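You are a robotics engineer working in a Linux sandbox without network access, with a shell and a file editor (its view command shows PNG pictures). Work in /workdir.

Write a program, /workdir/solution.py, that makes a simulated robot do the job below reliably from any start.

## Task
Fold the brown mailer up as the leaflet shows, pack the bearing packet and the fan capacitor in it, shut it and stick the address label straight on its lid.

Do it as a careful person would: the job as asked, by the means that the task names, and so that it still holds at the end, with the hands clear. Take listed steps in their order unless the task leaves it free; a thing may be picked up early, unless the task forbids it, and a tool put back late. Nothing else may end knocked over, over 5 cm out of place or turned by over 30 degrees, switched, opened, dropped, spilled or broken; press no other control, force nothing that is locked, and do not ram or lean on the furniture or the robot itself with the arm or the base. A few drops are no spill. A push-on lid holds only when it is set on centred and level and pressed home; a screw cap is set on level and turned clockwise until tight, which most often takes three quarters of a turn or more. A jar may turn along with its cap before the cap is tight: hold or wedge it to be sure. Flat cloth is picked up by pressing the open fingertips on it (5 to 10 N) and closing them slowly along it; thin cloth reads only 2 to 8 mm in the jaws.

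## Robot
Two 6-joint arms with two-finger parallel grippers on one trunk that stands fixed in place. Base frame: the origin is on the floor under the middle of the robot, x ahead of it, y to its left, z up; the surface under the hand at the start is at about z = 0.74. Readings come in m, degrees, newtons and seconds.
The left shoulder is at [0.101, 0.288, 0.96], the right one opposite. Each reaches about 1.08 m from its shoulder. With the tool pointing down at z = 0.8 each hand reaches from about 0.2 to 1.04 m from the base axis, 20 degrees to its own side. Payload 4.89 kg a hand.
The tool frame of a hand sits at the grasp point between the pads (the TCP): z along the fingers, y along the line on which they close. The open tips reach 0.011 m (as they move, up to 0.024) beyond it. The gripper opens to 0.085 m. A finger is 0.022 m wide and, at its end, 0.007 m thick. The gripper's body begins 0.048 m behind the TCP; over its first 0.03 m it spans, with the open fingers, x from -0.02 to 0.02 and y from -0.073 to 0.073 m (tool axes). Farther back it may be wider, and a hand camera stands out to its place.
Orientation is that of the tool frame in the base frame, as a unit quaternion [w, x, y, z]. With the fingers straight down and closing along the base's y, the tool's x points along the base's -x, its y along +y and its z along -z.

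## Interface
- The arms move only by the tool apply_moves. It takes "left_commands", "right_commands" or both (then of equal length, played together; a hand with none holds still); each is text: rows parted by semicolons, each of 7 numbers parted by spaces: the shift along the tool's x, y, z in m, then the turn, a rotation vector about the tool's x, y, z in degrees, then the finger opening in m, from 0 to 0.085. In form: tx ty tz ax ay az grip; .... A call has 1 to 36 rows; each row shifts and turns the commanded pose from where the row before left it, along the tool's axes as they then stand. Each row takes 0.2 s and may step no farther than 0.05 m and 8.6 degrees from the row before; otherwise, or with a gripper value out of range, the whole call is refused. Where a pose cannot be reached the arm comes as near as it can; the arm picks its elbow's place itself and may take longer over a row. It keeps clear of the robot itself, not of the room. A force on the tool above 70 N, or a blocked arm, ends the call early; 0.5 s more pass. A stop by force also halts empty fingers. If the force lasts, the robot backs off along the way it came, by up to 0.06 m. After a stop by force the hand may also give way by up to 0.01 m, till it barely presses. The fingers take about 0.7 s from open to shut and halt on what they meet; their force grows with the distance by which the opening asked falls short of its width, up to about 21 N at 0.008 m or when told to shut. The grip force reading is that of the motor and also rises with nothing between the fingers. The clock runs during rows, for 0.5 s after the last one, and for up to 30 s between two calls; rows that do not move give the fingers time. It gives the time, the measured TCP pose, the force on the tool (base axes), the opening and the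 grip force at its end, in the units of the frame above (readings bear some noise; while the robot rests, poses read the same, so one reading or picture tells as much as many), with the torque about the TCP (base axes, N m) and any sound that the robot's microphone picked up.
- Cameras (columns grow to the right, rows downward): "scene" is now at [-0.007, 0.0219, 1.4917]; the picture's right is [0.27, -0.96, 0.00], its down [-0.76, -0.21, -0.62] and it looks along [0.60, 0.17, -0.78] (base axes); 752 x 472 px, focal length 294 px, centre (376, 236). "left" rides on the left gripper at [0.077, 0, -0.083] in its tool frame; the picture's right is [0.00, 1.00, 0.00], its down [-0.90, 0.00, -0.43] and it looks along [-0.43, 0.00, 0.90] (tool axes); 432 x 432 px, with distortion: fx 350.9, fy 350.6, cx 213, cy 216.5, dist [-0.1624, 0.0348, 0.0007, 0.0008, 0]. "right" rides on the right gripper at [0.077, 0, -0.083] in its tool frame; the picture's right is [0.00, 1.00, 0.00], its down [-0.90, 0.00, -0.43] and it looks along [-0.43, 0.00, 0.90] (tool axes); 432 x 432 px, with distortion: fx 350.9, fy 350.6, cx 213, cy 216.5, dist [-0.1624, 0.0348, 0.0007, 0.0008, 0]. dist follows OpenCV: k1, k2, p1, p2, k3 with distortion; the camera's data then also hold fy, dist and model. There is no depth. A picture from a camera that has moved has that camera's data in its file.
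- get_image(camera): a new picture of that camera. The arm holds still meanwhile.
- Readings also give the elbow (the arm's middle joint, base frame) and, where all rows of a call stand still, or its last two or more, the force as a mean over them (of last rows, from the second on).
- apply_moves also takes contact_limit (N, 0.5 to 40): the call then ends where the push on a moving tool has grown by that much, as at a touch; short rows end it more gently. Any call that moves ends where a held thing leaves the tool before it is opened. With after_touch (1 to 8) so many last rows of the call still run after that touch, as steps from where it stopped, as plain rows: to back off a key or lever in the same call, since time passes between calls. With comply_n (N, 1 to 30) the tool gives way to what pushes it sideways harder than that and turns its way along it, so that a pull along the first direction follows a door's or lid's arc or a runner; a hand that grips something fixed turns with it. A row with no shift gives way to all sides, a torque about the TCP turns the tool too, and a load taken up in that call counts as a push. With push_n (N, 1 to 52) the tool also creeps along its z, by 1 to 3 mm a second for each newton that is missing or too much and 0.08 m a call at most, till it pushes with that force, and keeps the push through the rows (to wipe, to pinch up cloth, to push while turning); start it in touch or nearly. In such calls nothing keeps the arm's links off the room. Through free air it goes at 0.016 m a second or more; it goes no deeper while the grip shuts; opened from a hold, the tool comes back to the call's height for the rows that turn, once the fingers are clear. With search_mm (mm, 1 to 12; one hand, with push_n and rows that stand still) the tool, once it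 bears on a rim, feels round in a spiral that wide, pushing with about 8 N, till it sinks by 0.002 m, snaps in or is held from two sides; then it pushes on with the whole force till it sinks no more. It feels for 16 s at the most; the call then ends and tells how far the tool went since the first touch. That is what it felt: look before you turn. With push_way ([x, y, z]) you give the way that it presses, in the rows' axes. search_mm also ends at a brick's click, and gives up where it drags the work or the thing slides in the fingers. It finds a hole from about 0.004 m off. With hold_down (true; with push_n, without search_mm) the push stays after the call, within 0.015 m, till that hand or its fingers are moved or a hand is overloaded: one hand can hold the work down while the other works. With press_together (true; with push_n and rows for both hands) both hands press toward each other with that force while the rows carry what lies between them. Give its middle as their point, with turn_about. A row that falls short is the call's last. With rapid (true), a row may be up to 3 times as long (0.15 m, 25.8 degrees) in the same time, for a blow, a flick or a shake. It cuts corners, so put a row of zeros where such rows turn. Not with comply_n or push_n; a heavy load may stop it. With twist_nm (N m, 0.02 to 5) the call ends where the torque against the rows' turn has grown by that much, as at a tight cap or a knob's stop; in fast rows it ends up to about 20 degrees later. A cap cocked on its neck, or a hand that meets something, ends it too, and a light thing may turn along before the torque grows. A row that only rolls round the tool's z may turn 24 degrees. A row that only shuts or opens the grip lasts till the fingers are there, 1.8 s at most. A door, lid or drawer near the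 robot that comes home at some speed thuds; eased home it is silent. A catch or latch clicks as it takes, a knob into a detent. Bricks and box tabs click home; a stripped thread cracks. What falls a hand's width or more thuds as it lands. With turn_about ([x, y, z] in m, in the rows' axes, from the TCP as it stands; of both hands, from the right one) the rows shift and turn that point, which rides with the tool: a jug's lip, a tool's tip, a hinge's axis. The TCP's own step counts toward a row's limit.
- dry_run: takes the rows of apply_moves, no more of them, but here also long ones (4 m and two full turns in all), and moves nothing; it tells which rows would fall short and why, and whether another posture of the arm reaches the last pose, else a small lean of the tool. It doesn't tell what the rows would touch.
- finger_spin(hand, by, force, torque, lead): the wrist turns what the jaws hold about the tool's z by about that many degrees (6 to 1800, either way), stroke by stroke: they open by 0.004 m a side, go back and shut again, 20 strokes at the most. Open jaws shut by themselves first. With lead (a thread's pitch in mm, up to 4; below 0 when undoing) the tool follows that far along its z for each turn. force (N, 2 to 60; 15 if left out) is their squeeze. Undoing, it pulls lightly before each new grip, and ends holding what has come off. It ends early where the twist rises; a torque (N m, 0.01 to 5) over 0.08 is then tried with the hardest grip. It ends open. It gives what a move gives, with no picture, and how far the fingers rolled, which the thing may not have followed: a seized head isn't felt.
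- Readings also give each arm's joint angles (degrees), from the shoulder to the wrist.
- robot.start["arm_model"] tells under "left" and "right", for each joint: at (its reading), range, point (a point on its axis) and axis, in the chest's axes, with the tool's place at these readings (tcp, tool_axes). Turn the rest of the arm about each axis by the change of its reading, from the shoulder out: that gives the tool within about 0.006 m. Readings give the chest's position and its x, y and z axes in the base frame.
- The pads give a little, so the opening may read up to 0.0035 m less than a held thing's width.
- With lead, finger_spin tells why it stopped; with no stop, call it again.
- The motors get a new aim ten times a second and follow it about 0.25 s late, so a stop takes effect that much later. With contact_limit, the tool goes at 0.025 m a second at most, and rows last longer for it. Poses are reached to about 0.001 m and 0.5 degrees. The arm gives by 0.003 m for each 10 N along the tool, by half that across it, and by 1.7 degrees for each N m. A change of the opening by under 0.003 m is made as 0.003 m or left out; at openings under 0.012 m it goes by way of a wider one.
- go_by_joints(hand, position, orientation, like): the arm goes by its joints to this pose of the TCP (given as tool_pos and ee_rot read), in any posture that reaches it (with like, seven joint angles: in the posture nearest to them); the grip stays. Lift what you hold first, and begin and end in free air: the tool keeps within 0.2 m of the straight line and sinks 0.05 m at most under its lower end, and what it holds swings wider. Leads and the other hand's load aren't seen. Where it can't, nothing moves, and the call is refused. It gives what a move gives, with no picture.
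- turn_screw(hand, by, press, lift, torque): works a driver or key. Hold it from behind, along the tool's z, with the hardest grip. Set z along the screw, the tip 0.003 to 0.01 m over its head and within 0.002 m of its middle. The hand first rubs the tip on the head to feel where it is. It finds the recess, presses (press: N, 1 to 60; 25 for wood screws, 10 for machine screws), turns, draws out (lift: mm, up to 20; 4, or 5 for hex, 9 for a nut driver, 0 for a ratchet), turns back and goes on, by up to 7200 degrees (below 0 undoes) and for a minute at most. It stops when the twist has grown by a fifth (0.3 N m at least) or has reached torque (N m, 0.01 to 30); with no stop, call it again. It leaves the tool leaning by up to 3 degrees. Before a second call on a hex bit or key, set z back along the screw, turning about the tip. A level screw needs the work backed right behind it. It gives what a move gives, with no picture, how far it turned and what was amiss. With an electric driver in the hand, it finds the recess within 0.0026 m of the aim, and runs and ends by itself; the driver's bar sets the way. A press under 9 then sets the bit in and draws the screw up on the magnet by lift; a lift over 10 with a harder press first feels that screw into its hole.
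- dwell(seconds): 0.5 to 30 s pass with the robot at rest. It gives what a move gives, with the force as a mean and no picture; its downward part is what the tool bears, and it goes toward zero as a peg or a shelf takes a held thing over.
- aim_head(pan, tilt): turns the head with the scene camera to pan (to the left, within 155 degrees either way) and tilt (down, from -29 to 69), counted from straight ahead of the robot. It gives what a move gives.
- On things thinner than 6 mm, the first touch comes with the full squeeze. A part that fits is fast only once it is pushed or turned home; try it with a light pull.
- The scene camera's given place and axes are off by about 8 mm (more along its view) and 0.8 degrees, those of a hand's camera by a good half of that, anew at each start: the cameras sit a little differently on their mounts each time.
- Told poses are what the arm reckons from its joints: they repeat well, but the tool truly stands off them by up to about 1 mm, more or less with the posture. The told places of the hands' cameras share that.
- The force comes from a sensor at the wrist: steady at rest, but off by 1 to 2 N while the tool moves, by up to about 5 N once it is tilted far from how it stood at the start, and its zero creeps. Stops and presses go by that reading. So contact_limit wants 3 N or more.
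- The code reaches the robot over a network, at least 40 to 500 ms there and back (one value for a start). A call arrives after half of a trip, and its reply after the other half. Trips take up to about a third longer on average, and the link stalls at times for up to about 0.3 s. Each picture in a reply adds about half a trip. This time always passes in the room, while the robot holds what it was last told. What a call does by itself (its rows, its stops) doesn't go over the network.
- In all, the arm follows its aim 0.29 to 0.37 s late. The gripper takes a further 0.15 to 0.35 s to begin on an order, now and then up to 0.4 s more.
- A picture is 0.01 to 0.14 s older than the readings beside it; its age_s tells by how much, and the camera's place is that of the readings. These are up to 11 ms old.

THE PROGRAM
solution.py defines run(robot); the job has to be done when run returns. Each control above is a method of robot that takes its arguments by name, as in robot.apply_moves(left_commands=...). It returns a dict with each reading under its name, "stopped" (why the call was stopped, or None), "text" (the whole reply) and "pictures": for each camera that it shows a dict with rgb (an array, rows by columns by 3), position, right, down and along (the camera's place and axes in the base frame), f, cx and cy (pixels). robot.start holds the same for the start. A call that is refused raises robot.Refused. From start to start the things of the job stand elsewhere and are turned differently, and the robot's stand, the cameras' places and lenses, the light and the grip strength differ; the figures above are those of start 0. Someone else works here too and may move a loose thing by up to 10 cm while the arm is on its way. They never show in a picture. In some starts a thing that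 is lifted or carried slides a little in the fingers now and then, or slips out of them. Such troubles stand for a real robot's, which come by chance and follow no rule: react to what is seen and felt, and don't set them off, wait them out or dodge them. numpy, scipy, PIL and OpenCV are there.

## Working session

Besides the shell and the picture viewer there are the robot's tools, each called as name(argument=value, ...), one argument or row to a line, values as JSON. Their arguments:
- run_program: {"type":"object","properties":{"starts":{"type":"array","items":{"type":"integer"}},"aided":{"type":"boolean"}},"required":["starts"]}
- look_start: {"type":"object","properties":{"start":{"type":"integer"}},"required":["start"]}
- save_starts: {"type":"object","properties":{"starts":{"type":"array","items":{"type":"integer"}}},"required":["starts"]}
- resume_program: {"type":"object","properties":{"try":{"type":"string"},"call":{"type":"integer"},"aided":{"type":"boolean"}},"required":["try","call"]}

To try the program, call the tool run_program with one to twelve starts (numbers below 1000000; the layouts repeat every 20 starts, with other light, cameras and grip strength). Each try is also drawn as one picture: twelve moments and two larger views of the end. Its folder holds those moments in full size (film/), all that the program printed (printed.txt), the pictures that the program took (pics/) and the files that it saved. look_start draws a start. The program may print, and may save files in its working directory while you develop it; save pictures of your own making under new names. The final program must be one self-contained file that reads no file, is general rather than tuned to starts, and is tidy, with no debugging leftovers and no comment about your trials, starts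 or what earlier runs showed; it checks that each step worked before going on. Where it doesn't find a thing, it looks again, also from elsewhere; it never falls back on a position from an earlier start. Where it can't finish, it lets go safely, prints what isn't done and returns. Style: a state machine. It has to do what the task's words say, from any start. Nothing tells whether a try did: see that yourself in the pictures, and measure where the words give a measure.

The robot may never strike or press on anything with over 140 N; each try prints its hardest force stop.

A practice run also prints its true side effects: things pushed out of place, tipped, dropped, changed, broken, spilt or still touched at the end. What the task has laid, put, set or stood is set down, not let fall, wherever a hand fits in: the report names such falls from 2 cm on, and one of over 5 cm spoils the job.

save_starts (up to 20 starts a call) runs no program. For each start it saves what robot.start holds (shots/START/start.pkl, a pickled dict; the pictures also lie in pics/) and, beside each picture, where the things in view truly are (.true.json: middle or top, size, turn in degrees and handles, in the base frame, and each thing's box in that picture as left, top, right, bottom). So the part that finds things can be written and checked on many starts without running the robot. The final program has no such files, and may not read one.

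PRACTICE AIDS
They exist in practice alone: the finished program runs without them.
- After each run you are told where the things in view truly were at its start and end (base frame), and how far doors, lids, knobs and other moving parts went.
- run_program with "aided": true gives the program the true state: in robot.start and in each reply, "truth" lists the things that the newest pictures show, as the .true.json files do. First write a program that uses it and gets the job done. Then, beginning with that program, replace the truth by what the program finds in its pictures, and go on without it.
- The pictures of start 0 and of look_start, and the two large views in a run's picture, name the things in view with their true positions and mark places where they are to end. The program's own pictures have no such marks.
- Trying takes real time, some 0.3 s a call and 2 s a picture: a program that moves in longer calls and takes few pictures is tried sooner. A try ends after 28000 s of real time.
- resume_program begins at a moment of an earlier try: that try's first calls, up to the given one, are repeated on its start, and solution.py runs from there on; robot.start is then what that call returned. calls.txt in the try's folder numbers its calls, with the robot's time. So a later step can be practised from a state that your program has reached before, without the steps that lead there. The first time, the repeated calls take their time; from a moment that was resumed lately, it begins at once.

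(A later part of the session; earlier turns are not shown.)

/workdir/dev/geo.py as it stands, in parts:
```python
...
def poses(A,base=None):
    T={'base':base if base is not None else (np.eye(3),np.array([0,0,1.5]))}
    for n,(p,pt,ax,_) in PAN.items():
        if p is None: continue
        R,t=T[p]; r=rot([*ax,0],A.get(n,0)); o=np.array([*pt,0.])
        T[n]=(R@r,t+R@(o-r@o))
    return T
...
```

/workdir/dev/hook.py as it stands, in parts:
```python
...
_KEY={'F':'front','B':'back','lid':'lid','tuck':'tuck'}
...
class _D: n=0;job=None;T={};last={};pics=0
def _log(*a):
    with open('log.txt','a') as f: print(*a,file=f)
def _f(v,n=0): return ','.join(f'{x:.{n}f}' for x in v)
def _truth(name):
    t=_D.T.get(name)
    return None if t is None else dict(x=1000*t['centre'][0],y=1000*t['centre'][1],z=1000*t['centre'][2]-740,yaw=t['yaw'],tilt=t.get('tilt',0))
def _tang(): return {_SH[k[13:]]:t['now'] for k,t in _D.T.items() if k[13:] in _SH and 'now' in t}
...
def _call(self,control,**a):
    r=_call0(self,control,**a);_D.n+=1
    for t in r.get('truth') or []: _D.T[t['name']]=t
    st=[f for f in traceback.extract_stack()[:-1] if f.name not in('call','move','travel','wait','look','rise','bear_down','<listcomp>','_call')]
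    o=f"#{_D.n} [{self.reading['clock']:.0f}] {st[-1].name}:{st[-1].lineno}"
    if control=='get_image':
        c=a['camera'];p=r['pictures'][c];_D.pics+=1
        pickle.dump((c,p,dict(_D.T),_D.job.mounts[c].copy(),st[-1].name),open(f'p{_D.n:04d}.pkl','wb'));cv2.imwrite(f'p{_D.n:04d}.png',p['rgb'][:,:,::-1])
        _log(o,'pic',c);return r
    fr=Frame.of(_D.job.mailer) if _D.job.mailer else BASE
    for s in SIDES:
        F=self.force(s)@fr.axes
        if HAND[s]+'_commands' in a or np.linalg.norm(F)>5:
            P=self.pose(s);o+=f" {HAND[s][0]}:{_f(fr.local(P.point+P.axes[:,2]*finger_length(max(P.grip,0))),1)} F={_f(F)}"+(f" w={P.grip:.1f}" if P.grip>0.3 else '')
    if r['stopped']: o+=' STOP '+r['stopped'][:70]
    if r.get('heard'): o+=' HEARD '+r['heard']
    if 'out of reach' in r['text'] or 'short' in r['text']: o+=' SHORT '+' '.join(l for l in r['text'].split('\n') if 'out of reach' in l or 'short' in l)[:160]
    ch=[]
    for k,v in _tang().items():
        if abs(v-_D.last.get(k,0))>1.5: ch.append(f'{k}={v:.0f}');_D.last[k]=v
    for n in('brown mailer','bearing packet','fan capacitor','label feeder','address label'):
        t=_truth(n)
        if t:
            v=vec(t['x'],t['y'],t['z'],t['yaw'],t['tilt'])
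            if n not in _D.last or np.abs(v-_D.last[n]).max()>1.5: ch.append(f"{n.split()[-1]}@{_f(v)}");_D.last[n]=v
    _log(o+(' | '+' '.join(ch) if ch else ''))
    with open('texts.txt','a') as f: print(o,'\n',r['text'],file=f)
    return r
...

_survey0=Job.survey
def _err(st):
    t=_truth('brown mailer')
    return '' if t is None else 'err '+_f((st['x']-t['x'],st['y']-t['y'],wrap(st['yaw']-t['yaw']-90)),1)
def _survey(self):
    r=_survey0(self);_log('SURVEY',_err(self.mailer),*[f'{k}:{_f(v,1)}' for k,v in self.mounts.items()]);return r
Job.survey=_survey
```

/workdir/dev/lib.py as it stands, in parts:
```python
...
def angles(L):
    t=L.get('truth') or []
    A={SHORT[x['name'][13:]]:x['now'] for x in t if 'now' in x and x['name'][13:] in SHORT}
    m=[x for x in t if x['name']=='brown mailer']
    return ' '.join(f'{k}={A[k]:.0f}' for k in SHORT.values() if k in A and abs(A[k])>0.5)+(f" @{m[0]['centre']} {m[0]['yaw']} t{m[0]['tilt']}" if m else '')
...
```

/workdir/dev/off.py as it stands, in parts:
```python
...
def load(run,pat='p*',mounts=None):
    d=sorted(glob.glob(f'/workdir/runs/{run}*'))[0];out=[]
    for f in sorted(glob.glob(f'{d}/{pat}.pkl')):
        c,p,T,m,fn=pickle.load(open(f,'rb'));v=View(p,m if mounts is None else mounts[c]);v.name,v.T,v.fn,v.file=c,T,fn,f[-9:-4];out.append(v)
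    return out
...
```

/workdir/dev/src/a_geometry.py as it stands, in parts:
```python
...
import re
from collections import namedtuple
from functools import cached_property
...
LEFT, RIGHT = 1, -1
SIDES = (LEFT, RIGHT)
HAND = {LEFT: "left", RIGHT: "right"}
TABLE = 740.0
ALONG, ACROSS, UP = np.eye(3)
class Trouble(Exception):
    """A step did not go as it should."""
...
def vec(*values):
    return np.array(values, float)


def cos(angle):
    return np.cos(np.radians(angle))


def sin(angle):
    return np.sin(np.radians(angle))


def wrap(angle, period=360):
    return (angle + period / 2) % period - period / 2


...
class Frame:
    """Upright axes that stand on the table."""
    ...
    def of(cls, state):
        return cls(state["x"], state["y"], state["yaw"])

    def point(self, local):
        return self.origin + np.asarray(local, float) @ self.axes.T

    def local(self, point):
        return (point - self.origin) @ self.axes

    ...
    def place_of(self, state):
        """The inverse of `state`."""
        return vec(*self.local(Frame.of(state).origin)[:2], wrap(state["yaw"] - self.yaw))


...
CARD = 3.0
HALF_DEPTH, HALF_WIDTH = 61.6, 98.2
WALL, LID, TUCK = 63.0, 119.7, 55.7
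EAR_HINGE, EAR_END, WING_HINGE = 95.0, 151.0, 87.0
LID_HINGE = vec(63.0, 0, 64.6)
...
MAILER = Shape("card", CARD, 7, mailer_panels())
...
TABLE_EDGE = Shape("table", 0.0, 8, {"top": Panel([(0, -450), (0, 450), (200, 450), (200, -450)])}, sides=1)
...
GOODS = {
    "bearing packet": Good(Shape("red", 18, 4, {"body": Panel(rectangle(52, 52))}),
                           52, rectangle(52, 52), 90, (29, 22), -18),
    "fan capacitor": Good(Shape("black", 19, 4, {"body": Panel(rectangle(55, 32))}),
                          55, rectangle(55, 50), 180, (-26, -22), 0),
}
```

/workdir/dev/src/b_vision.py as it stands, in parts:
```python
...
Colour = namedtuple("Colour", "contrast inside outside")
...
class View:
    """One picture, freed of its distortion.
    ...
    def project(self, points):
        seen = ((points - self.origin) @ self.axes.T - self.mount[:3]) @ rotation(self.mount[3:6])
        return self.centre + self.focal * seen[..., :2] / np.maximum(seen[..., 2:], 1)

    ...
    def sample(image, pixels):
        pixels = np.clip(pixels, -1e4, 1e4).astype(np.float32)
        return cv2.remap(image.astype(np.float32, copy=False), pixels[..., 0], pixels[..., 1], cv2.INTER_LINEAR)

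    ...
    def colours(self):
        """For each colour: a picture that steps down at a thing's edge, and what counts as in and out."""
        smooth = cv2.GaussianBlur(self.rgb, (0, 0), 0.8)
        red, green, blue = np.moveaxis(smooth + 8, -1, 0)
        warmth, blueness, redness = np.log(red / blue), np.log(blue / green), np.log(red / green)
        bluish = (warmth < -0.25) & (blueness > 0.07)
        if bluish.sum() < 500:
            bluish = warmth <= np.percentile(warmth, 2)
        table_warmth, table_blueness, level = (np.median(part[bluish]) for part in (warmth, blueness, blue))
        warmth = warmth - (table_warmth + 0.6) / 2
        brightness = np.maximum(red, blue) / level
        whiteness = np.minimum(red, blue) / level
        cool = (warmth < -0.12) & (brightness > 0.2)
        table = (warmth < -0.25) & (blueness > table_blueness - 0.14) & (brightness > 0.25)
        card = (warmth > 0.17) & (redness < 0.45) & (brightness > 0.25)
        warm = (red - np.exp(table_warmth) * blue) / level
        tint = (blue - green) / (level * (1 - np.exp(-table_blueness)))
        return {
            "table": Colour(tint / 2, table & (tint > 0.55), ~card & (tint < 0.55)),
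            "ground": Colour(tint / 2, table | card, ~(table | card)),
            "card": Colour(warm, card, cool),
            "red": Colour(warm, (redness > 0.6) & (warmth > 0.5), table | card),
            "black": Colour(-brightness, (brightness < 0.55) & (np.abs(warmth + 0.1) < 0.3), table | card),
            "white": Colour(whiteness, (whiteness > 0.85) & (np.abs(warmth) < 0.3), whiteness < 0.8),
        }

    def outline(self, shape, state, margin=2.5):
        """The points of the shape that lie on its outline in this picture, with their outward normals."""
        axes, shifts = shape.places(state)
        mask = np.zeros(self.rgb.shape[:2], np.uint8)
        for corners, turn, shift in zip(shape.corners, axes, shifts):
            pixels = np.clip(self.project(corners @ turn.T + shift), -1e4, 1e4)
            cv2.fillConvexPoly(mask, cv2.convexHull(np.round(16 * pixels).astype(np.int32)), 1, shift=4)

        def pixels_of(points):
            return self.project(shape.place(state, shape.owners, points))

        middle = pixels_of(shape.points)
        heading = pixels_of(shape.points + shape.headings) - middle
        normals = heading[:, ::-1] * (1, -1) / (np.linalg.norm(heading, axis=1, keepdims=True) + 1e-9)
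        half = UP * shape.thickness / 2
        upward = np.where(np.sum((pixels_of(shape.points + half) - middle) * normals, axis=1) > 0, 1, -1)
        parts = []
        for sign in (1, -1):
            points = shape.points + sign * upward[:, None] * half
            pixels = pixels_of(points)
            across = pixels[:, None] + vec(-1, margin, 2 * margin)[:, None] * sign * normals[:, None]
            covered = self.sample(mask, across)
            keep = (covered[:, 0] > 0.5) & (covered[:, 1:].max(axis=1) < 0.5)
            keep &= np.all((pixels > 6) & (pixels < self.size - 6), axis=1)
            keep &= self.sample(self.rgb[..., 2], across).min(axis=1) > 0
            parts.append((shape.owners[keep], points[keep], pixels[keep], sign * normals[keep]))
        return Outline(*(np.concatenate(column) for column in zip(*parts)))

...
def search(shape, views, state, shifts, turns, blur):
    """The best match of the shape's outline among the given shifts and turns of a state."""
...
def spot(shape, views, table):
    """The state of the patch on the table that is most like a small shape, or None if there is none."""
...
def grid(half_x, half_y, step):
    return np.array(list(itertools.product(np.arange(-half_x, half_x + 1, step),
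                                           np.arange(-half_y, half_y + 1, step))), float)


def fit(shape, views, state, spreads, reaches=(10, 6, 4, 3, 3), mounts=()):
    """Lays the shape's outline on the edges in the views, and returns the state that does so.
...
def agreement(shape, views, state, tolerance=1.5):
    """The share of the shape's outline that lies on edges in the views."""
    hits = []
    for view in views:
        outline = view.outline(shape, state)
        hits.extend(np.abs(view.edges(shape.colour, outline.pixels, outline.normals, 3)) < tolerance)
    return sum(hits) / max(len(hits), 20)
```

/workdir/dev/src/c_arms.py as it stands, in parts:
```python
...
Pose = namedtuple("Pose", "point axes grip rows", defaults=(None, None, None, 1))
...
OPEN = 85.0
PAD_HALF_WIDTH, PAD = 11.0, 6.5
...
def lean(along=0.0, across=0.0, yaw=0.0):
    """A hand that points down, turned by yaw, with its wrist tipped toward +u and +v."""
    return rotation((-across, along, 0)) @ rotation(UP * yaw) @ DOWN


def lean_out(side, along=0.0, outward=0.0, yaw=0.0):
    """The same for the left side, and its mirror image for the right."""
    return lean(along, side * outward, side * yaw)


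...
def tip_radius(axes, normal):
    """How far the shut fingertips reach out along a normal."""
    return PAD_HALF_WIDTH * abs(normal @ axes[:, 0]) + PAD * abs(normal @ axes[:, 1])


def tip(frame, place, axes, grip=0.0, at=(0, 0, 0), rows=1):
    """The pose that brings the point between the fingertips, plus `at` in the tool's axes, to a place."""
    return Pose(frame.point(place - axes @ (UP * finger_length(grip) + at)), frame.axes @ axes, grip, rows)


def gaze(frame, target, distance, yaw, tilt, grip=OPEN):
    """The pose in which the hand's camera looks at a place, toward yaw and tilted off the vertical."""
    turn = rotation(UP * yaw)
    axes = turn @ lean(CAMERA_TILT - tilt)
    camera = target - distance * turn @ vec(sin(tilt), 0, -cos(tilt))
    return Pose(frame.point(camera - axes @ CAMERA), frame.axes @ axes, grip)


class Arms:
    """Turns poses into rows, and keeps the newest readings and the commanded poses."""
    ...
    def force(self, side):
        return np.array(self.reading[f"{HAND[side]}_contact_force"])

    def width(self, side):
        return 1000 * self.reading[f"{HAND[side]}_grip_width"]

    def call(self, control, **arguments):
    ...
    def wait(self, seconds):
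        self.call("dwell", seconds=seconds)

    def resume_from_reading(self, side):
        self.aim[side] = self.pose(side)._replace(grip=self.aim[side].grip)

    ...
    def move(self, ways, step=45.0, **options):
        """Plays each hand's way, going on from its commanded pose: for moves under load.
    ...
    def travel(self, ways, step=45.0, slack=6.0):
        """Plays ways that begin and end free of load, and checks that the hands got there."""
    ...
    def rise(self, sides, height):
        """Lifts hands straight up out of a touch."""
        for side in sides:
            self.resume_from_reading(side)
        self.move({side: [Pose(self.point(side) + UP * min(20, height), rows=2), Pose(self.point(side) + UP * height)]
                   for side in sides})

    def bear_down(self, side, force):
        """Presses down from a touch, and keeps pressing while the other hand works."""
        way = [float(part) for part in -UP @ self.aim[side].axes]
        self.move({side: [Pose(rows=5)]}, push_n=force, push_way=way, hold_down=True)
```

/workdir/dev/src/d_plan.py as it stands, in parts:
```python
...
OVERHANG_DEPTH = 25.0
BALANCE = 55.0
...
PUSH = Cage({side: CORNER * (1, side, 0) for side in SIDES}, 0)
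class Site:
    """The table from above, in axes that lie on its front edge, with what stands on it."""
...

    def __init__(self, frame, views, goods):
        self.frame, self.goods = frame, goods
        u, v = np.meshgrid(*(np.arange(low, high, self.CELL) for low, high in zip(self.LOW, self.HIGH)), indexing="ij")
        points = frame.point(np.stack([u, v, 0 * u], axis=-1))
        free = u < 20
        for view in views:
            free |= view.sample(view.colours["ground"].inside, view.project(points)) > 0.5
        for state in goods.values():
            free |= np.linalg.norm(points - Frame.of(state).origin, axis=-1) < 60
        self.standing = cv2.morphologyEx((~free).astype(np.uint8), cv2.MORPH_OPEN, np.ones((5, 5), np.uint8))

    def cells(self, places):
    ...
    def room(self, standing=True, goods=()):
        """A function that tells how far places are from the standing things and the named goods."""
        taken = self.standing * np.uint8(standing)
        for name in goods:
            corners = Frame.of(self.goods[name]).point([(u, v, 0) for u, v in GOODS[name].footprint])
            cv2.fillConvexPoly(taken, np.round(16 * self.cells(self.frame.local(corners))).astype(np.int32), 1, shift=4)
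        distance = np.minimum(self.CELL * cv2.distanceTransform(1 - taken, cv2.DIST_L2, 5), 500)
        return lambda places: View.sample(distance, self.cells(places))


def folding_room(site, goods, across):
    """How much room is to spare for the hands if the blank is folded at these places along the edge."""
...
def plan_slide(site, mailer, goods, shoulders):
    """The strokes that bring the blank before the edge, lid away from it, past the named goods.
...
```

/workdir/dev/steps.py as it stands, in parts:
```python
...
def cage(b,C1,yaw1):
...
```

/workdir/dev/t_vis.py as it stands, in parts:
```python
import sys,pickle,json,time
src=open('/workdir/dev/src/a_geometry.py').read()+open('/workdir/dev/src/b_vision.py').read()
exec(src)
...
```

View /workdir/dev/v.png

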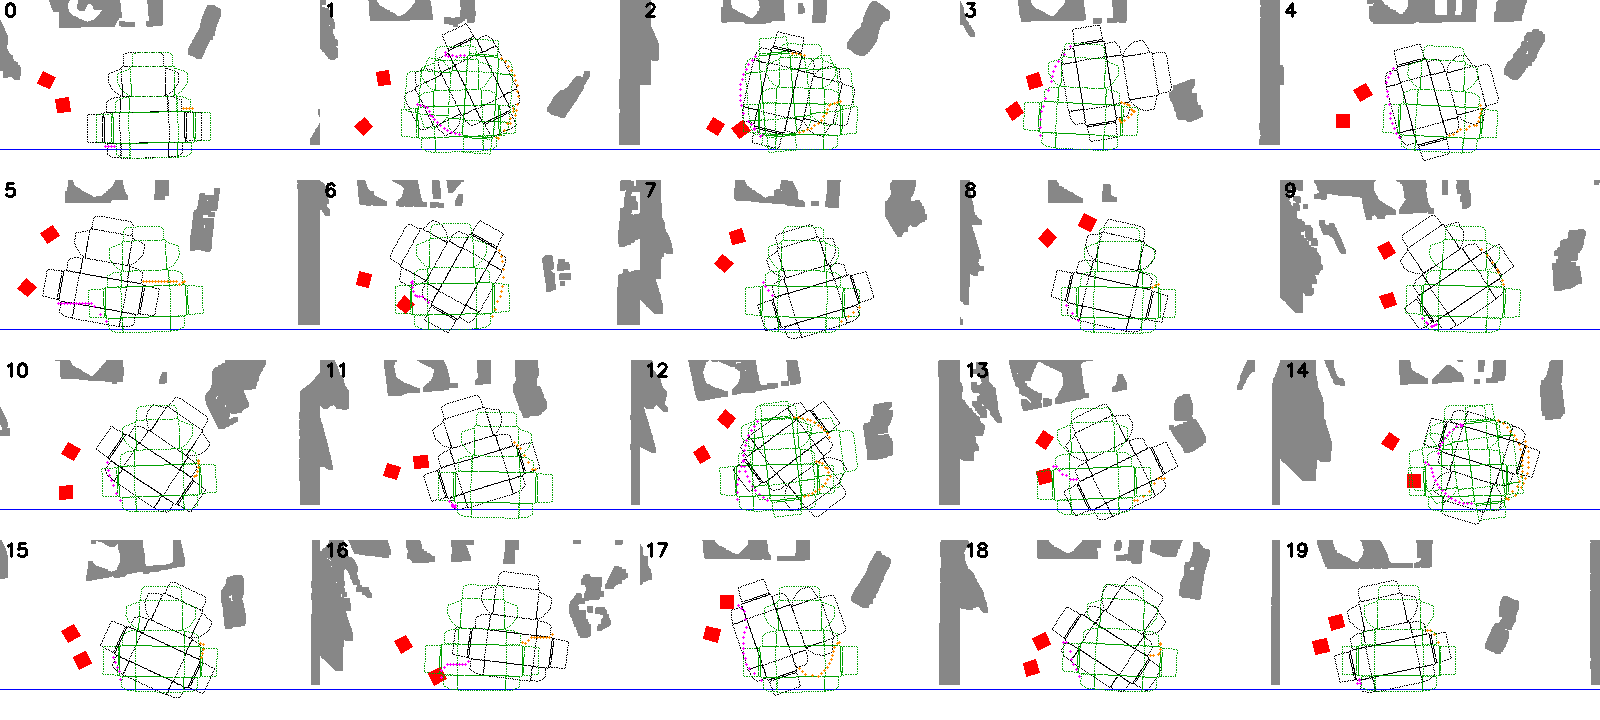

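```bash
cd /workdir; python3 - <<'E'
p='dev/src/d_plan.py';s=open(p).read()
s=s.replace("distance = np.minimum(self.CELL * cv2.distanceTransform(1 - taken, cv2.DIST_L2, 5), 500)","distance = self.CELL * np.minimum(cv2.distanceTransform(1 - taken, cv2.DIST_L2, 5), 100)")
s=s.replace("def __init__(self, frame, views, goods):","def __init__(self, frame, views, mailer, goods):")
s=s.replace('''            free |= view.sample(view.colours["ground"].inside, view.project(points)) > 0.5
''','''            covered = cv2.dilate(view.silhouette(MAILER, mailer), np.ones((5, 5), np.uint8)) > 0
            table = view.colours["ground"].inside | covered & view.colours["card"].inside
            free |= view.sample(table, view.project(points)) > 0.5
''')
s=s.replace('''        self.standing = cv2.morphologyEx((~free).astype(np.uint8), cv2.MORPH_OPEN, np.ones((5, 5), np.uint8))
''','''        self.standing = cv2.morphologyEx((~free).astype(np.uint8), cv2.MORPH_OPEN, np.ones((4, 4), np.uint8))
''')
s+='''

def plan_parking(site, name, strokes, shoulder):
    """The nearest place for a good that is clear of the blank's way and of the folding."""
    places = grid(180, 800, 15) + (240, 0)
    way = np.vstack([MAILER.place(state, MAILER.owners, MAILER.points)[::6] for _, states in strokes for state in states])
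    last = site.frame.place_of(strokes[-1][1][-1])
    way = np.vstack([site.frame.local(way)[:, :2], grid(160, 250, 20) + (160, last[1])])
    from_way = np.linalg.norm(places[:, None] - way, axis=-1).min(axis=1)
    from_others = site.room(True, [other for other in site.goods if other != name])(places[None])[0]
    stretch = np.linalg.norm(places - site.frame.local(shoulder)[:2], axis=1)
    cost = np.linalg.norm(places - site.frame.place_of(site.goods[name])[:2], axis=1)
    cost += 10 * np.maximum(95 - from_others, 0) + 10 * np.maximum(90 - from_way, 0)
    cost[(from_way < 55) | (from_others < 55) | (stretch > 850) | (stretch < 400)] = np.inf
    if not np.isfinite(cost.min()):
        raise Trouble(f"there is no free place for the {name}")
    return places[cost.argmin()]
'''
open(p,'w').write(s)
p='dev/src/b_vision.py';s=open(p).read()
s=s.replace('''    def outline(self, shape, state, margin=2.5):
        """The points of the shape that lie on its outline in this picture, with their outward normals."""
        axes, shifts = shape.places(state)
        mask = np.zeros(self.rgb.shape[:2], np.uint8)
        for corners, turn, shift in zip(shape.corners, axes, shifts):
            pixels = np.clip(self.project(corners @ turn.T + shift), -1e4, 1e4)
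            cv2.fillConvexPoly(mask, cv2.convexHull(np.round(16 * pixels).astype(np.int32)), 1, shift=4)
''','''    def silhouette(self, shape, state):
        mask = np.zeros(self.rgb.shape[:2], np.uint8)
        for corners, axes, shift in zip(shape.corners, *shape.places(state)):
            pixels = np.clip(self.project(corners @ axes.T + shift), -1e4, 1e4)
            cv2.fillConvexPoly(mask, cv2.convexHull(np.round(16 * pixels).astype(np.int32)), 1, shift=4)
        return mask

    def outline(self, shape, state, margin=2.5):
        """The points of the shape that lie on its outline in this picture, with their outward normals."""
        mask = self.silhouette(shape, state)
''')
s=s.replace('''"ground": Colour(tint / 2, table | card, ~(table | card)),''','''"ground": Colour(tint / 2, table & (np.log(red / blue) < table_warmth + 0.25), ~table),''')
open(p,'w').write(s)
E
cat > dev/src/e_job.py <<'E'


# ---------------------------------------------------------------- the job

BASE = Frame()
HAND_CAMERA_ERROR = (4, 4, 5, 0.5, 0.5, 0.5, 0.5)
SCENE_CAMERA_ERROR = (8, 8, 12, 0.8, 0.8, 0.8, 0.5)
PLACE_SPREAD = {"x": 20, "y": 20, "yaw": 10}
EARS = [(name, side) for side in SIDES for name in ("front ear", "back ear")]


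def lid_point(slope, out, v=0.0, below=0.0):
    """A point `out` from the lid's hinge and `below` its plane, with the lid at a slope over the opening."""
    return LID_HINGE + vec(-out * cos(slope) - below * sin(slope), v, out * sin(slope) - below * cos(slope))


class Job:
    """A state machine. Each state is a method that returns the name of the next."""

    TRIES = {"inspect": 60, "bring_to_edge": 12, "fold_ears": 5, "fold_side_wall": 6, "move_box": 6, "pack": 8}

    def __init__(self, robot):
        self.arms = Arms(robot)
        self.mounts = {camera: np.zeros(7) for camera in ("scene", "left", "right")}
        chest = 1000 * np.array(robot.start["chest position"])
        self.shoulders = {side: chest + 1000 * np.array(robot.start["arm_model"][HAND[side]]["point"][0])
                          for side in SIDES}
        self.state = "survey"
        self.tries = Counter()
        self.table = None
        self.mailer = None
        self.goods = {}
        self.locked = set()
        self.packed = set()
        self.labelled = False

    def run(self):
        while self.state != "done":
            self.tries[self.state] += 1
            if self.tries[self.state] > self.TRIES.get(self.state, 3):
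                print(f"Gave up at '{self.state}'. Not done: {', '.join(self.left_to_do())}.")
                break
            try:
                self.state = getattr(self, self.state)()
            except Trouble as trouble:
                print(f"{self.state}: {trouble}")
                self.let_go()
                self.state = "inspect" if self.table else "survey"
        self.let_go()

    def left_to_do(self):
        parts = {"folding": len(self.locked) == 2, **{f"packing the {name}": name in self.packed for name in GOODS},
                 "shutting": self.is_shut(), "labelling": self.labelled}
        return [part for part, done in parts.items() if not done]

    def let_go(self):
        """Frees both hands and takes them out of the way."""
        for action in (self.loosen, self.stand_aside):
            try:
                action()
            except Trouble as trouble:
                print(f"letting go: {trouble}")

    def loosen(self):
        for side in SIDES:
            self.arms.resume_from_reading(side)
        self.arms.move({side: [Pose(grip=min(self.arms.width(side) + 14, OPEN), rows=4)] for side in SIDES})
        self.arms.rise(SIDES, 30)

    # ------------------------------------------------------------ looking

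    @property
    def frame(self):
        return Frame.of(self.mailer)

    @property
    def depth(self):
        """How far the middle of the mailer's bottom lies behind the table's edge."""
        return self.table.place_of(self.mailer)[0]

    def angle(self, hinge):
        return self.mailer.get(hinge, 0.0)

    def is_shut(self):
        return bool(self.mailer) and self.angle("tuck") > 45 and self.angle("back") + self.angle("lid") > 176

    def look(self, *cameras):
        return [View(self.arms.call("get_image", camera=camera)["pictures"][camera], self.mounts[camera])
                for camera in cameras]

    def go_over(self, poses, slack=150):
        """Takes hands to poses by a way that leads over everything on the table."""
        ways = {}
        for side, pose in poses.items():
            here = self.arms.point(side)
            height = TABLE + (275 if self.mailer and self.angle("back") > 10 and not self.is_shut() else 170)
            ways[side] = [Pose(vec(*here[:2], max(here[2], height)))] if here[2] < height - 5 else []
            ways[side] += [pose._replace(point=vec(*pose.point[:2], max(pose.point[2], height))), pose._replace(rows=2)]
        self.arms.travel(ways, slack=slack)

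    def stand_aside(self, sides=SIDES):
        self.go_over({side: tip(BASE, (480, side * 520, 290), lean(), OPEN) for side in sides})

    def view_mailer(self):
        """Pictures of the mailer from the front and from both sides."""
        self.go_over({side: gaze(self.frame, vec(15, 0, 50), 430, -side * 90, 38) for side in SIDES})
        return self.look("scene", "left", "right")

    def find_mailer(self, views):
        """Brings the mailer's place and angles up to date, also if it has been moved."""
        spreads = {**PLACE_SPREAD, **{hinge: 6 for hinge in MAILER.panels if self.angle(hinge) > 1}}
        if "back" in spreads:
            spreads.update(lid=10, tuck=6)
        state = fit(MAILER, views, self.mailer, spreads)
        if agreement(MAILER, views, state) < 0.55:
            guess = search(MAILER, views, self.mailer, grid(140, 140, 10), np.arange(-45, 46, 5), 9)
            state = max(state, fit(MAILER, views, guess, spreads), key=lambda each: agreement(MAILER, views, each))
        if agreement(MAILER, views, state) < 0.35:
            raise Trouble("the mailer is not to be seen as expected")
        self.mailer = state

    def check_fold(self, angles):
        """Looks whether hinges have come to the expected angles, or only part of the way."""
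        views = self.view_mailer()
        spreads = {**PLACE_SPREAD, **dict.fromkeys(angles, 10)}
        states = [fit(MAILER, views, {**self.mailer, **{hinge: self.angle(hinge) + share * (angle - self.angle(hinge))
                                                        for hinge, angle in angles.items()}}, spreads, (14, 10, 6, 4, 3))
                  for share in (1, 0.75, 0.5, 0)]
        scores = [agreement(MAILER, views, state) for state in states]
        self.mailer = states[np.argmax(scores + vec(0.02, 0, 0, 0))]
        self.find_mailer(views)
        return self.next_step()

    def find_good(self, name):
        """Spots a good on the table; if the head's camera does not show it, the hands' cameras look too."""
        shape = GOODS[name].shape
        state = spot(shape, self.look("scene"), self.table)
        for side, across in itertools.product(SIDES, (150, 450)):
            if state is None:
                self.stand_aside([-side])
                self.go_over({side: gaze(self.table, vec(200, side * across, 0), 520, 0, 15)})
                state = spot(shape, self.look(HAND[side], "scene"), self.table)
        if state is None:
            raise Trouble(f"the {name} is not to be seen")
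        self.goods[name] = state

    def survey_site(self):
        self.stand_aside()
        views = self.look("scene", "left", "right")
        self.find_mailer(views[:1])
        for name in GOODS.keys() - self.packed:
            state = spot(GOODS[name].shape, views, self.table)
            if state:
                self.goods[name] = fit(GOODS[name].shape, views, state, PLACE_SPREAD, (4, 3, 3))
            else:
                self.find_good(name)
        return Site(self.table, views, self.mailer, {name: self.goods[name] for name in GOODS.keys() - self.packed})

    # ------------------------------------------------------------ states: finding the way

    def survey(self):
        """Finds the blank, sets the cameras right by it, and finds the table's edge."""
        self.stand_aside()
        if self.tries["survey"] > 1:
            self.arms.call("aim_head", pan=20 * (-1) ** self.tries["survey"], tilt=50)
        views = self.look("scene")
        state = search(MAILER, views, BASE.state(650), grid(300, 450, 25), np.arange(0, 360, 10), 18)
        state = search(MAILER, views, state, grid(24, 24, 6), np.arange(-9, 10, 3), 7)
        middle = Frame(*Frame.of(state).point(BALANCE * ALONG)[:2])
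        for outward, distance, yaw, tilt in ((170, 380, 60, 5), (130, 330, 0, 15), (0, 480, -75, 25)):
            self.go_over({side: gaze(middle, vec(-30, side * outward, 0), distance, side * yaw, tilt) for side in SIDES})
            views += self.look("left", "right")
        errors = []
        for camera, mount in self.mounts.items():
            mount[:] = 0
            errors.append((mount, SCENE_CAMERA_ERROR if camera == "scene" else HAND_CAMERA_ERROR))
        state = fit(MAILER, views, state, PLACE_SPREAD, (30, 20, 12, 8, 5, 4, 3, 3), errors)
        if agreement(MAILER, views, state) < 0.55:
            raise Trouble("the blank is not to be seen")
        edge = search(TABLE_EDGE, views[:1], middle.state(-170), grid(200, 0, 4), np.arange(-20, 21), 8)
        edge = fit(TABLE_EDGE, views, edge, {"x": 20, "yaw": 5})
        if agreement(TABLE_EDGE, views, edge) < 0.3:
            raise Trouble("the table's edge is not to be seen")
        self.mailer = state
        self.table = Frame.of(edge)
        return "bring_to_edge"

    def inspect(self):
        try:
            self.find_mailer(self.view_mailer())
        except Trouble:
            self.stand_aside()
            self.find_mailer(self.look("scene"))
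            self.find_mailer(self.view_mailer())
        return self.next_step()

    def next_step(self):
        """The first step of the job that is not yet done."""
        if len(self.locked) < 2:
            at_edge = abs(self.depth - OVERHANG_DEPTH) < 4 and abs(wrap(self.mailer["yaw"] - self.table.yaw)) < 1.2
            if self.angle("back") < 10 and not at_edge:
                return "bring_to_edge"
            if not self.locked:
                if self.angle("back") < 79:
                    return "fold_back_wall"
                if self.angle("front") < 79:
                    return "fold_front_wall"
                if min(map(self.angle, EARS)) < 65:
                    return "fold_ears"
            return "fold_side_wall"
        return "done"

    # ------------------------------------------------------------ states: sliding the blank to the edge

    def bring_to_edge(self):
        """Slides the blank, a stroke at a time, till it juts over the edge with its lid away from it."""
        site = self.survey_site()
        u, v, yaw = self.table.place_of(self.mailer)
        if abs(yaw) < 5 and u < 140 and folding_room(site, site.goods, vec(v))[0] > 0 and abs(self.mailer["y"] - 40) < 175:
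            goal = np.linspace((u, v, yaw), (OVERHANG_DEPTH, v, 0), 12)
            self.slide(PUSH, [self.table.state(*place) for place in goal])
            return "inspect"
        for count in range(len(site.goods), -1, -1):
            for staying in itertools.combinations(site.goods, count):
                strokes = plan_slide(site, self.mailer, staying, self.shoulders)
                if strokes and count < len(site.goods):
                    self.park(min(site.goods.keys() - staying, key=lambda name: site.goods[name]["x"]), site, strokes)
                elif strokes:
                    self.slide(*strokes[0])
                if strokes:
                    return "bring_to_edge"
        raise Trouble("there is no room to turn the blank")

    def slide(self, cage, states):
        """Sets the fingertips into two corners of the blank and leads it through these states."""
        arms = self.arms
        axes = lean(yaw=0 if abs(cage.easy) < 90 else 180)

        def fingers(state, side, height):
            return tip(Frame.of(state), cage.corners[side] + UP * height, axes)

        self.go_over({side: fingers(self.mailer, side, 50) for side in SIDES}, slack=6)
        before = self.frame
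        self.find_mailer(self.look("scene", "left", "right"))
        if np.abs(before.place_of(self.mailer)).max() > 12:
            raise Trouble("the blank has been moved")
        arms.travel({side: [fingers(self.mailer, side, 8)._replace(rows=3)] for side in SIDES})
        free = {side: arms.force(side)[2] for side in SIDES}
        heights = dict.fromkeys(SIDES, 0.0)
        for side in SIDES:
            arms.resume_from_reading(side)
        for _ in range(4):
            arms.move({side: [fingers(self.mailer, side, heights[side])._replace(rows=3)] for side in SIDES})
            loads = {side: arms.force(side)[2] - free[side] for side in SIDES}
            if max(loads.values()) > 7:
                raise Trouble("a fingertip came down on something")
            if min(loads.values()) > 1:
                break
            heights = {side: heights[side] - 0.7 * (loads[side] <= 1) for side in SIDES}
        arms.move({side: [fingers(state, side, heights[side])._replace(rows=2) for state in states[1:]] for side in SIDES})
        self.mailer.update(states[-1])
        arms.rise(SIDES, 60)

    def park(self, name, site, strokes):
        side = self.nearest_hand(site.goods[name])
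        place = plan_parking(site, name, strokes, self.shoulders[side])
        raise Trouble(f"park {name} at {place}")

    def nearest_hand(self, state):
        return LEFT if state["y"] > self.mailer["y"] - 100 else RIGHT

    # ------------------------------------------------------------ states: folding the tray

    def hold(self, side, u, v, axes, force=30, start=110):
        """Pins the card to the table with a fingertip."""
        touch = vec(u, v, CARD - 1 + tip_radius(axes, UP))
        self.arms.travel({side: [tip(self.frame, vec(u, v, start), axes), tip(self.frame, touch + 12 * UP, axes)]})
        self.arms.travel({side: [tip(self.frame, touch, axes, rows=4)]})
        self.arms.bear_down(side, force)

    def fold_back_wall(self):
        """Tips the blank over the edge to get a finger under the lid, then overbends the back wall."""
        arms, frame, edge = self.arms, self.frame, -self.depth
        tipping, pressing = lean(-12, 0, 90), lean(10, 10, -110)

        def seesaw(angle):
            normal = vec(-sin(angle), 0, cos(angle))
            place = vec(edge - 80 * cos(angle), -40, -80 * sin(angle))
            return tip(frame, place + normal * (CARD + tip_radius(tipping, normal)), tipping)

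        def behind(angle, out):
            """A point `out` from the bottom along the back wall and the sagging lid, and the normal there."""
            sag = angle + max(out - WALL, 0) / 12
            place = vec(HALF_DEPTH, 0, CARD / 2) + min(out, WALL) * vec(cos(angle), 0, sin(angle))
            return place + max(out - WALL, 0) * vec(cos(sag), 0, sin(sag)), vec(sin(sag), 0, -cos(sag))

        def under_wing(angle):
            place, normal = behind(angle, 135)
            gap = np.interp(angle, (20, 40, 60, 80), (22, 18, 14, 11))
            return tip(frame, place + 108 * ACROSS + gap * normal, lean(0, 65, 90 - angle))

        def on_back(angle, out, v, axes):
            place, normal = behind(angle, out)
            return tip(frame, place + v * ACROSS + normal * (CARD / 2 + tip_radius(axes, normal)), axes)

        scooping = lean(0, 65, 70)
        self.go_over({RIGHT: tip(frame, vec(edge - 80, -40, 60), tipping), LEFT: tip(frame, vec(185, 200, 120), scooping)})
        arms.travel({RIGHT: [seesaw(-8)], LEFT: [tip(frame, vec(185, 180, 30), scooping)]})
        arms.travel({RIGHT: [seesaw(angle) for angle in range(-6, 21, 2)]})
        arms.travel({LEFT: [tip(frame, vec(185, 108, 30), scooping)]}, step=20)
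        arms.travel({RIGHT: [*map(seesaw, range(18, -9, -2)), tip(frame, vec(edge - 80, -40, 100), tipping)]})
        self.hold(RIGHT, 10, -60, lean(-20, -20, 30))
        arms.travel({LEFT: [under_wing(angle) for angle in (*range(20, 91, 5), *range(85, 34, -5))]})
        arms.rise([RIGHT], 90)
        self.hold(RIGHT, -5, -150, lean(0, -30, 90))
        rising = [under_wing(angle) for angle in range(40, 126, 5)]
        sliding = [on_back(125, 125, 70, lean(5, 48, -65)), on_back(125, 100, 35, lean(10, 25, -100)),
                   on_back(125, 70, 10, pressing), on_back(125, 48, 0, pressing)]
        bending = [on_back(angle, 48, 0, pressing) for angle in range(130, 161, 5)]
        arms.travel({LEFT: rising})
        arms.move({LEFT: sliding}, step=15)
        arms.move({LEFT: bending}, step=3)
        arms.wait(8)
        arms.move({LEFT: (rising[5:] + sliding + bending)[::-1]}, step=15)
        arms.travel({LEFT: [Pose(arms.point(LEFT) + frame.axes @ (0, 100, 50))]})
        arms.rise([RIGHT], 150)
        return self.check_fold({"back": 88})

    def fold_front_wall(self):
        """Lifts the front wall from below, where it juts over the edge, and overbends it."""
        arms, frame = self.arms, self.frame
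        lifting, holding, v = lean(-15), lean(-10, 25), -40

        def on_wall(angle, gap=0.0):
            out, deep = (60.4, np.interp(angle, (0, 30, 90), (28, 24, 13.4))) if angle <= 105 else (47, 0)
            place = vec(-HALF_DEPTH - out * cos(angle) - CARD / 2 * sin(angle) - gap, v,
                        CARD / 2 + out * sin(angle) - CARD / 2 * cos(angle))
            return tip(frame, place, lifting, at=(-PAD_HALF_WIDTH, 0, -deep))

        self.go_over({LEFT: tip(frame, vec(-20, 90, 170), holding), RIGHT: tip(frame, vec(-146, v - 40, 170), lifting)})
        arms.travel({RIGHT: [tip(frame, vec(-146, v, 60), lifting), tip(frame, vec(-146, v, -28), lifting)]})
        self.hold(LEFT, 15, 60, holding, 35)
        arms.travel({RIGHT: [on_wall(0, 2), on_wall(0, -0.5)]}, step=4)
        arms.move({RIGHT: [on_wall(angle) for angle in (5, 10, 20, 40)]}, step=4)
        arms.move({RIGHT: [on_wall(angle) for angle in range(45, 136, 5)]}, step=8)
        arms.move({RIGHT: [on_wall(155)]}, step=2)
        arms.wait(8)
        arms.move({RIGHT: [*map(on_wall, range(155, 69, -5)), tip(frame, vec(-100, v, 100), lifting)]})
        arms.rise([LEFT], 100)
        return self.check_fold({"front": 88})

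    def fold_ears(self):
        """Sweeps the two ears of one side inward, well past their place."""
        arms, frame = self.arms, self.frame
        side = min(EARS, key=lambda ear: self.angle(ear) > 65)[1]
        holding, waiting = lean_out(-side, -12, 12), lean_out(side, 0, 20)
        self.go_over({side: tip(frame, vec(-40, side * 210, 170), waiting),
                      -side: tip(frame, vec(-15, -side * 40, 170), holding)})
        self.hold(-side, 8, -side * 15, holding, start=130)
        for end, wall in ((-1, "front"), (1, "back")):
            self.sweep_ear(side, end, self.angle(wall))
        arms.rise([-side], 130)
        return self.check_fold({("front ear", side): 83, ("back ear", side): 83})

    def sweep_ear(self, side, end, wall):
        arms, frame = self.arms, self.frame
        upward, inward, outward = vec(end * cos(wall), 0, sin(wall)), vec(-end * sin(wall), 0, cos(wall)), side * ACROSS

        def hand(angle):
            if end < 0:
                return lean_out(side, 0, 20)
            leans = ((10, -12, -20), (45, 45, 30), (30, 0, -30))
            return lean_out(side, *(np.interp(angle, (0, 90, 160), values) for values in leans))

        def on_ear(angle, gap=0.0, height=None):
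            height = height or np.interp(angle, (0, 90, 145), (22, 28, 13))
            normal = outward * sin(angle) - inward * cos(angle)
            place = vec(end * HALF_DEPTH, side * EAR_HINGE, CARD / 2) + height * upward
            place += 40 * (outward * cos(angle) + inward * sin(angle))
            return tip(frame, place + normal * (CARD / 2 + gap + tip_radius(hand(angle), normal)), hand(angle))

        approach = [(115, 215, 110), (112, 190, 25)] if end > 0 else [(-105, 130, 110)]
        arms.travel({side: [tip(frame, vec(u, side * v, z), hand(0)) for u, v, z in approach] + [on_ear(-22, 9)]})
        arms.travel({side: [on_ear(angle) for angle in range(-20, 91, 10)]})
        arms.move({side: [on_ear(angle) for angle in (100, 110, 120, 130, 140, 145)]})
        arms.wait(4)
        arms.move({side: [on_ear(angle, height=13) for angle in range(145, 79, -10)] + [on_ear(70, 5, 13)]})
        arms.travel({side: [Pose(arms.point(side) + frame.axes @ (0, side * 70, 100))]})

    def fold_side_wall(self):
        """Raises a side flap, rolls it over the ears and presses its tabs into the bottom."""
        arms, frame = self.arms, self.frame
        side = RIGHT if LEFT in self.locked else LEFT
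        lifting = lean_out(side, 0, 35)
        spot_u, spot_v, holding = (6, 40, (-8, 12, -90)) if self.locked else (2, 30, (-10, 12, -40))
        holding = lean_out(-side, *holding)

        def under_flap(angle, u=-52.0):
            outward, normal = vec(0, side * cos(angle), sin(angle)), vec(0, side * sin(angle), -cos(angle))
            hinge = vec(u, side * HALF_WIDTH, CARD / 2)
            if angle <= 55:
                at = (0, -side * 2 * PAD, -np.interp(angle, (0, 55), (26, 22)))
                return tip(frame, hinge + 130 * outward + CARD / 2 * normal, lifting, at=at)
            return tip(frame, hinge + 110 * outward + (CARD / 2 + np.interp(angle, (55, 90), (13, 7))) * normal, lifting)

        def rolling(angle, grip=60.0):
            """The inner finger on the inner wall, which stands at this angle from flat."""
            axes = lean_out(side, 0, np.interp(angle, (90, 180, 220), (35, 15, 0)))
            top = np.clip((angle - 90) / 2, 0, 90)
            normal = vec(0, side * sin(angle), -cos(angle))
            place = vec(0, side * (HALF_WIDTH - 6.7 * sin(top) + 45 * cos(angle)), 64.6 + 6.7 * cos(top) + 45 * sin(angle))
            place += normal * (CARD / 2 + PAD / 2 * abs(normal @ axes[:, 1]))
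            return tip(frame, place, axes, grip, at=(0, -side * (grip + PAD) / 2, 0))

        def astride(grip, z, tilt, rows=4):
            """The outer finger's pad on the outer wall."""
            return tip(frame, vec(0, side * 100.5, z), lean_out(side, 0, tilt), grip, (0, side * grip / 2, 0), rows)

        self.go_over({side: tip(frame, vec(-52, side * 250, 140), lifting),
                      -side: tip(frame, vec(-15, -side * 70, 170), holding)})
        self.hold(-side, spot_u, -side * spot_v, holding, start=130)
        arms.travel({side: [tip(frame, vec(-52, side * 252, -20), lifting), under_flap(0)]}, step=20)
        arms.move({side: [*map(under_flap, range(5, 86, 5)), under_flap(85, 0)]}, step=20)
        arms.move({side: [rolling(80, grip) for grip in (12, 24, 36, 48, 60, 60, 60)]})
        arms.move({side: [rolling(angle) for angle in range(85, 181, 5)]})
        arms.move({side: [astride(60, 50, 14, 2), astride(55, 48, 12)]})
        free = arms.force(side)
        for pose in ((50, 43, 8), (44, 38, 4), (36, 33, 0), (28, 30, 0), (24, 29, 0), (24, 22, 0), (27, 16, 0)):
            arms.move({side: [astride(*pose)]})
            if abs(arms.force(side)[2] - free[2]) > 25:
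                raise Trouble("the side wall jams")
        if self.press_tabs_home(side, free):
            self.locked.add(side)
        arms.move({side: [Pose(arms.point(side) - UP, rows=3), Pose(grip=30.0, rows=4)]})
        arms.rise(SIDES, 130)
        return self.check_fold({("outer", side): 90, ("top", side): 90, ("inner", side): 87})

    def press_tabs_home(self, side, free):
        """Pinches the double wall shut and pushes it down. Tells whether the tabs clicked."""
        arms, outward = self.arms, self.frame.axes @ (side * ACROSS)
        arms.heard, lead = "", 0.0
        for count in range(10):
            shift = min(np.clip(0.25 * ((arms.force(side) - free) @ outward + 8), -1, 2.5), 11 - lead)
            lead += shift
            arms.move({side: [Pose(arms.aim[side].point + shift * outward + UP * (count < 4), grip=0.0, rows=2), Pose(rows=2)]})
            if arms.width(side) < 11:
                break
        for _ in range(9):
            shift = np.clip(0.1 * (arms.force(side) - free) @ outward, -1, 1)
            arms.move({side: [Pose(arms.aim[side].point + shift * outward - 3 * UP, rows=3)]})
            if arms.heard.count("click") >= 2 or arms.point(side)[2] < TABLE + 33 or arms.force(side)[2] > 40:
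                break
        return arms.heard.count("click") >= 2


def run(robot):
    Job(robot).run()
E
sed -i 's/^from collections import namedtuple/from collections import Counter, namedtuple/' dev/src/a_geometry.py
python3 - <<'E'
p='/workdir/dev/hook.py';s=open(p).read()
s=s[:s.index('_survey0=Job.survey')]
s=s.replace("'bear_down',","'bear_down','go_over',")
s+='''def _err(st):
    t=_truth('brown mailer');A=_tang()
    if t is None or not st: return ''
    return 'err '+_f((st['x']-t['x'],st['y']-t['y'],wrap(st['yaw']-t['yaw']-90)),1)+' '+' '.join(f"{k}={st.get(_KEY[k],0):.0f}/{A[k]:.0f}" for k in _KEY if k in A and abs(st.get(_KEY[k],0)-A[k])>2.5)
_fm0=Job.find_mailer
def _fm(self,views):
    try: _fm0(self,views)
    finally: _log(f'   SEEN agree={agreement(MAILER,views,self.mailer):.2f} depth={self.depth:.1f} y={self.mailer["y"]:.0f} yaw={self.mailer["yaw"]:.1f}',_err(self.mailer) or ' '.join(f"{k}={self.mailer[v]:.0f}" for k,v in _KEY.items() if v in self.mailer))
Job.find_mailer=_fm
_RESUME=None
def _wrapstate(name):
    f0=getattr(Job,name)
    def f(self):
        self.tries[name]-=1
        pickle.dump(({k:(v if k!='table' else v and v.state()) for k,v in vars(self).items() if k!='arms'},{s:tuple(p) for s,p in self.arms.aim.items()},self.arms.reading,_D.n,_D.T),open(f'state_{_D.n:04d}_{name}.pk','wb'))
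        self.tries[name]+=1
        _log(f'STATE {name} call {_D.n}')
        try: return f0(self)
        except Trouble as t: _log('TROUBLE',name,t);raise
    setattr(Job,name,f)
for _n in('survey','inspect','bring_to_edge','fold_back_wall','fold_front_wall','fold_ears','fold_side_wall','move_box','pack','fold_wings','shut_lid','stick_label','final_check'):
    if hasattr(Job,_n): _wrapstate(_n)
def run(robot):
    if _RESUME:
        d,aim,rd,_D.n,T=pickle.load(open(_RESUME,'rb'))
        robot.start={**rd,**robot.start}
        j=Job(robot);vars(j).update(d);j.table=d['table'] and Frame.of(d['table']);j.arms.aim={s:Pose(*p) for s,p in aim.items()};_D.T={**T,**_D.T}
    else: j=Job(robot)
    j.run();_log('END',j.state,dict(j.tries),'calls',_D.n,'pics',_D.pics)
'''
open(p,'w').write(s)
E
dev/mk
```

```text
(no output)
```

run_program(
  starts=[4],
  aided=true,
)

```text
start 4: the program ran to its end; ended at 278 s after 154 calls; force stops 0; side effects: none; picture: runs/039_start4/film.png
truly, at the start (base frame, m): brown mailer middle [0.741, 0.093, 0.741], turned -165.0 degrees; bearing packet middle [0.665, 0.408, 0.749], turned -1.0 degrees; brown mailer inside top [0.742, 0.089, 0.743], turned -165.0 degrees; fan capacitor middle [0.781, 0.328, 0.749], turned 121.0 degrees; address label middle [0.806, -0.261, 0.81], turned -127.0 degrees; brown mailer right lid wing middle [0.683, -0.115, 0.741], turned to 0.0 degrees (shut 90.0, open 0.0); brown mailer right back ear middle [0.647, -0.028, 0.741], turned to 0.0 degrees (shut 90.0, open 0.0); brown mailer right inner wall middle [0.548, 0.041, 0.741], turned to -0.0 degrees (shut 90.0, open 0.0); brown mailer right wall top middle [0.581, 0.05, 0.741], turned to 0.0 degrees (shut 90.0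, open 0.0); brown mailer lid middle [0.789, -0.085, 0.741], turned to -0.0 degrees (shut 90.0, open 0.0); brown mailer right outer wall middle [0.615, 0.059, 0.741], turned to -0.0 degrees (shut 90.0, open 0.0); brown mailer tuck flap middle [0.812, -0.17, 0.741], turned to -0.0 degrees (shut 90.0, open 0.0); brown mailer back wall middle [0.765, 0.003, 0.741], turned to -0.0 degrees (shut 90.0, open 0.0); label feeder middle [0.85, -0.294, 0.792], turned -127.0 degrees; brown mailer right front ear middle [0.598, 0.149, 0.741], turned to -0.0 degrees (shut 90.0, open 0.0); brown mailer left lid wing middle [0.896, -0.057, 0.741], turned to 0.0 degrees (shut 90.0, open 0.0)
truly, at the end (base frame, m): brown mailer middle [0.64, 0.032, 0.742], turned -102.0 degrees; bearing packet middle [0.665, 0.408, 0.749], turned -1.0 degrees; brown mailer inside top [0.644, 0.031, 0.743], turned -102.0 degrees; fan capacitor middle [0.781, 0.328, 0.749], turned 121.0 degrees; address label middle [0.806, -0.261, 0.81], turned -127.0 degrees
truly, parts that move: brown mailer right lid wing turns from 90 (shut) to 0 (open) degrees: 0 at the start, 0 to 0.1 on the way, 0.1 at the end; brown mailer right back ear turns from 90 (shut) to 0 (open) degrees: 0 at the start, 0 to 0.2 on the way, 0 at the end; brown mailer right inner wall turns from 90 (shut) to 0 (open) degrees: -0 at the start, -0 to 0.2 on the way, 0.2 at the end; brown mailer right wall top turns from 90 (shut) to 0 (open) degrees: 0 at the start, -0.1 to 0 on the way, -0.1 at the end; brown mailer lid turns from 90 (shut) to 0 (open) degrees: -0 at the start, -0 to -0 on the way, -0 at the end; brown mailer right outer wall turns from 90 (shut) to 0 (open) degrees: -0 at the start, -0 to -0 on the way, 0 at the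 end; brown mailer tuck flap turns from 90 (shut) to 0 (open) degrees: -0 at the start, -0 to -0 on the way, -0 at the end; brown mailer back wall turns from 90 (shut) to 0 (open) degrees: -0 at the start, -0 to -0 on the way, 0 at the end
bring_to_edge: there is no room to turn the blank
bring_to_edge: there is no room to turn the blank
bring_to_edge: there is no room to turn the blank
bring_to_edge: there is no room to turn the blank
bring_to_edge: there is no room to turn the blank
bring_to_edge: there is no room to turn the blank
bring_to_edge: there is no room to turn the blank
bring_to_edge: there is no room to turn the blank
bring_to_edge: there is no room to turn the blank
bring_to_edge: there is no room to turn the blank
Gave up at 'bring_to_edge'. Not done: folding, packing the bearing packet, packing the fan capacitor, shutting, labelling.
```

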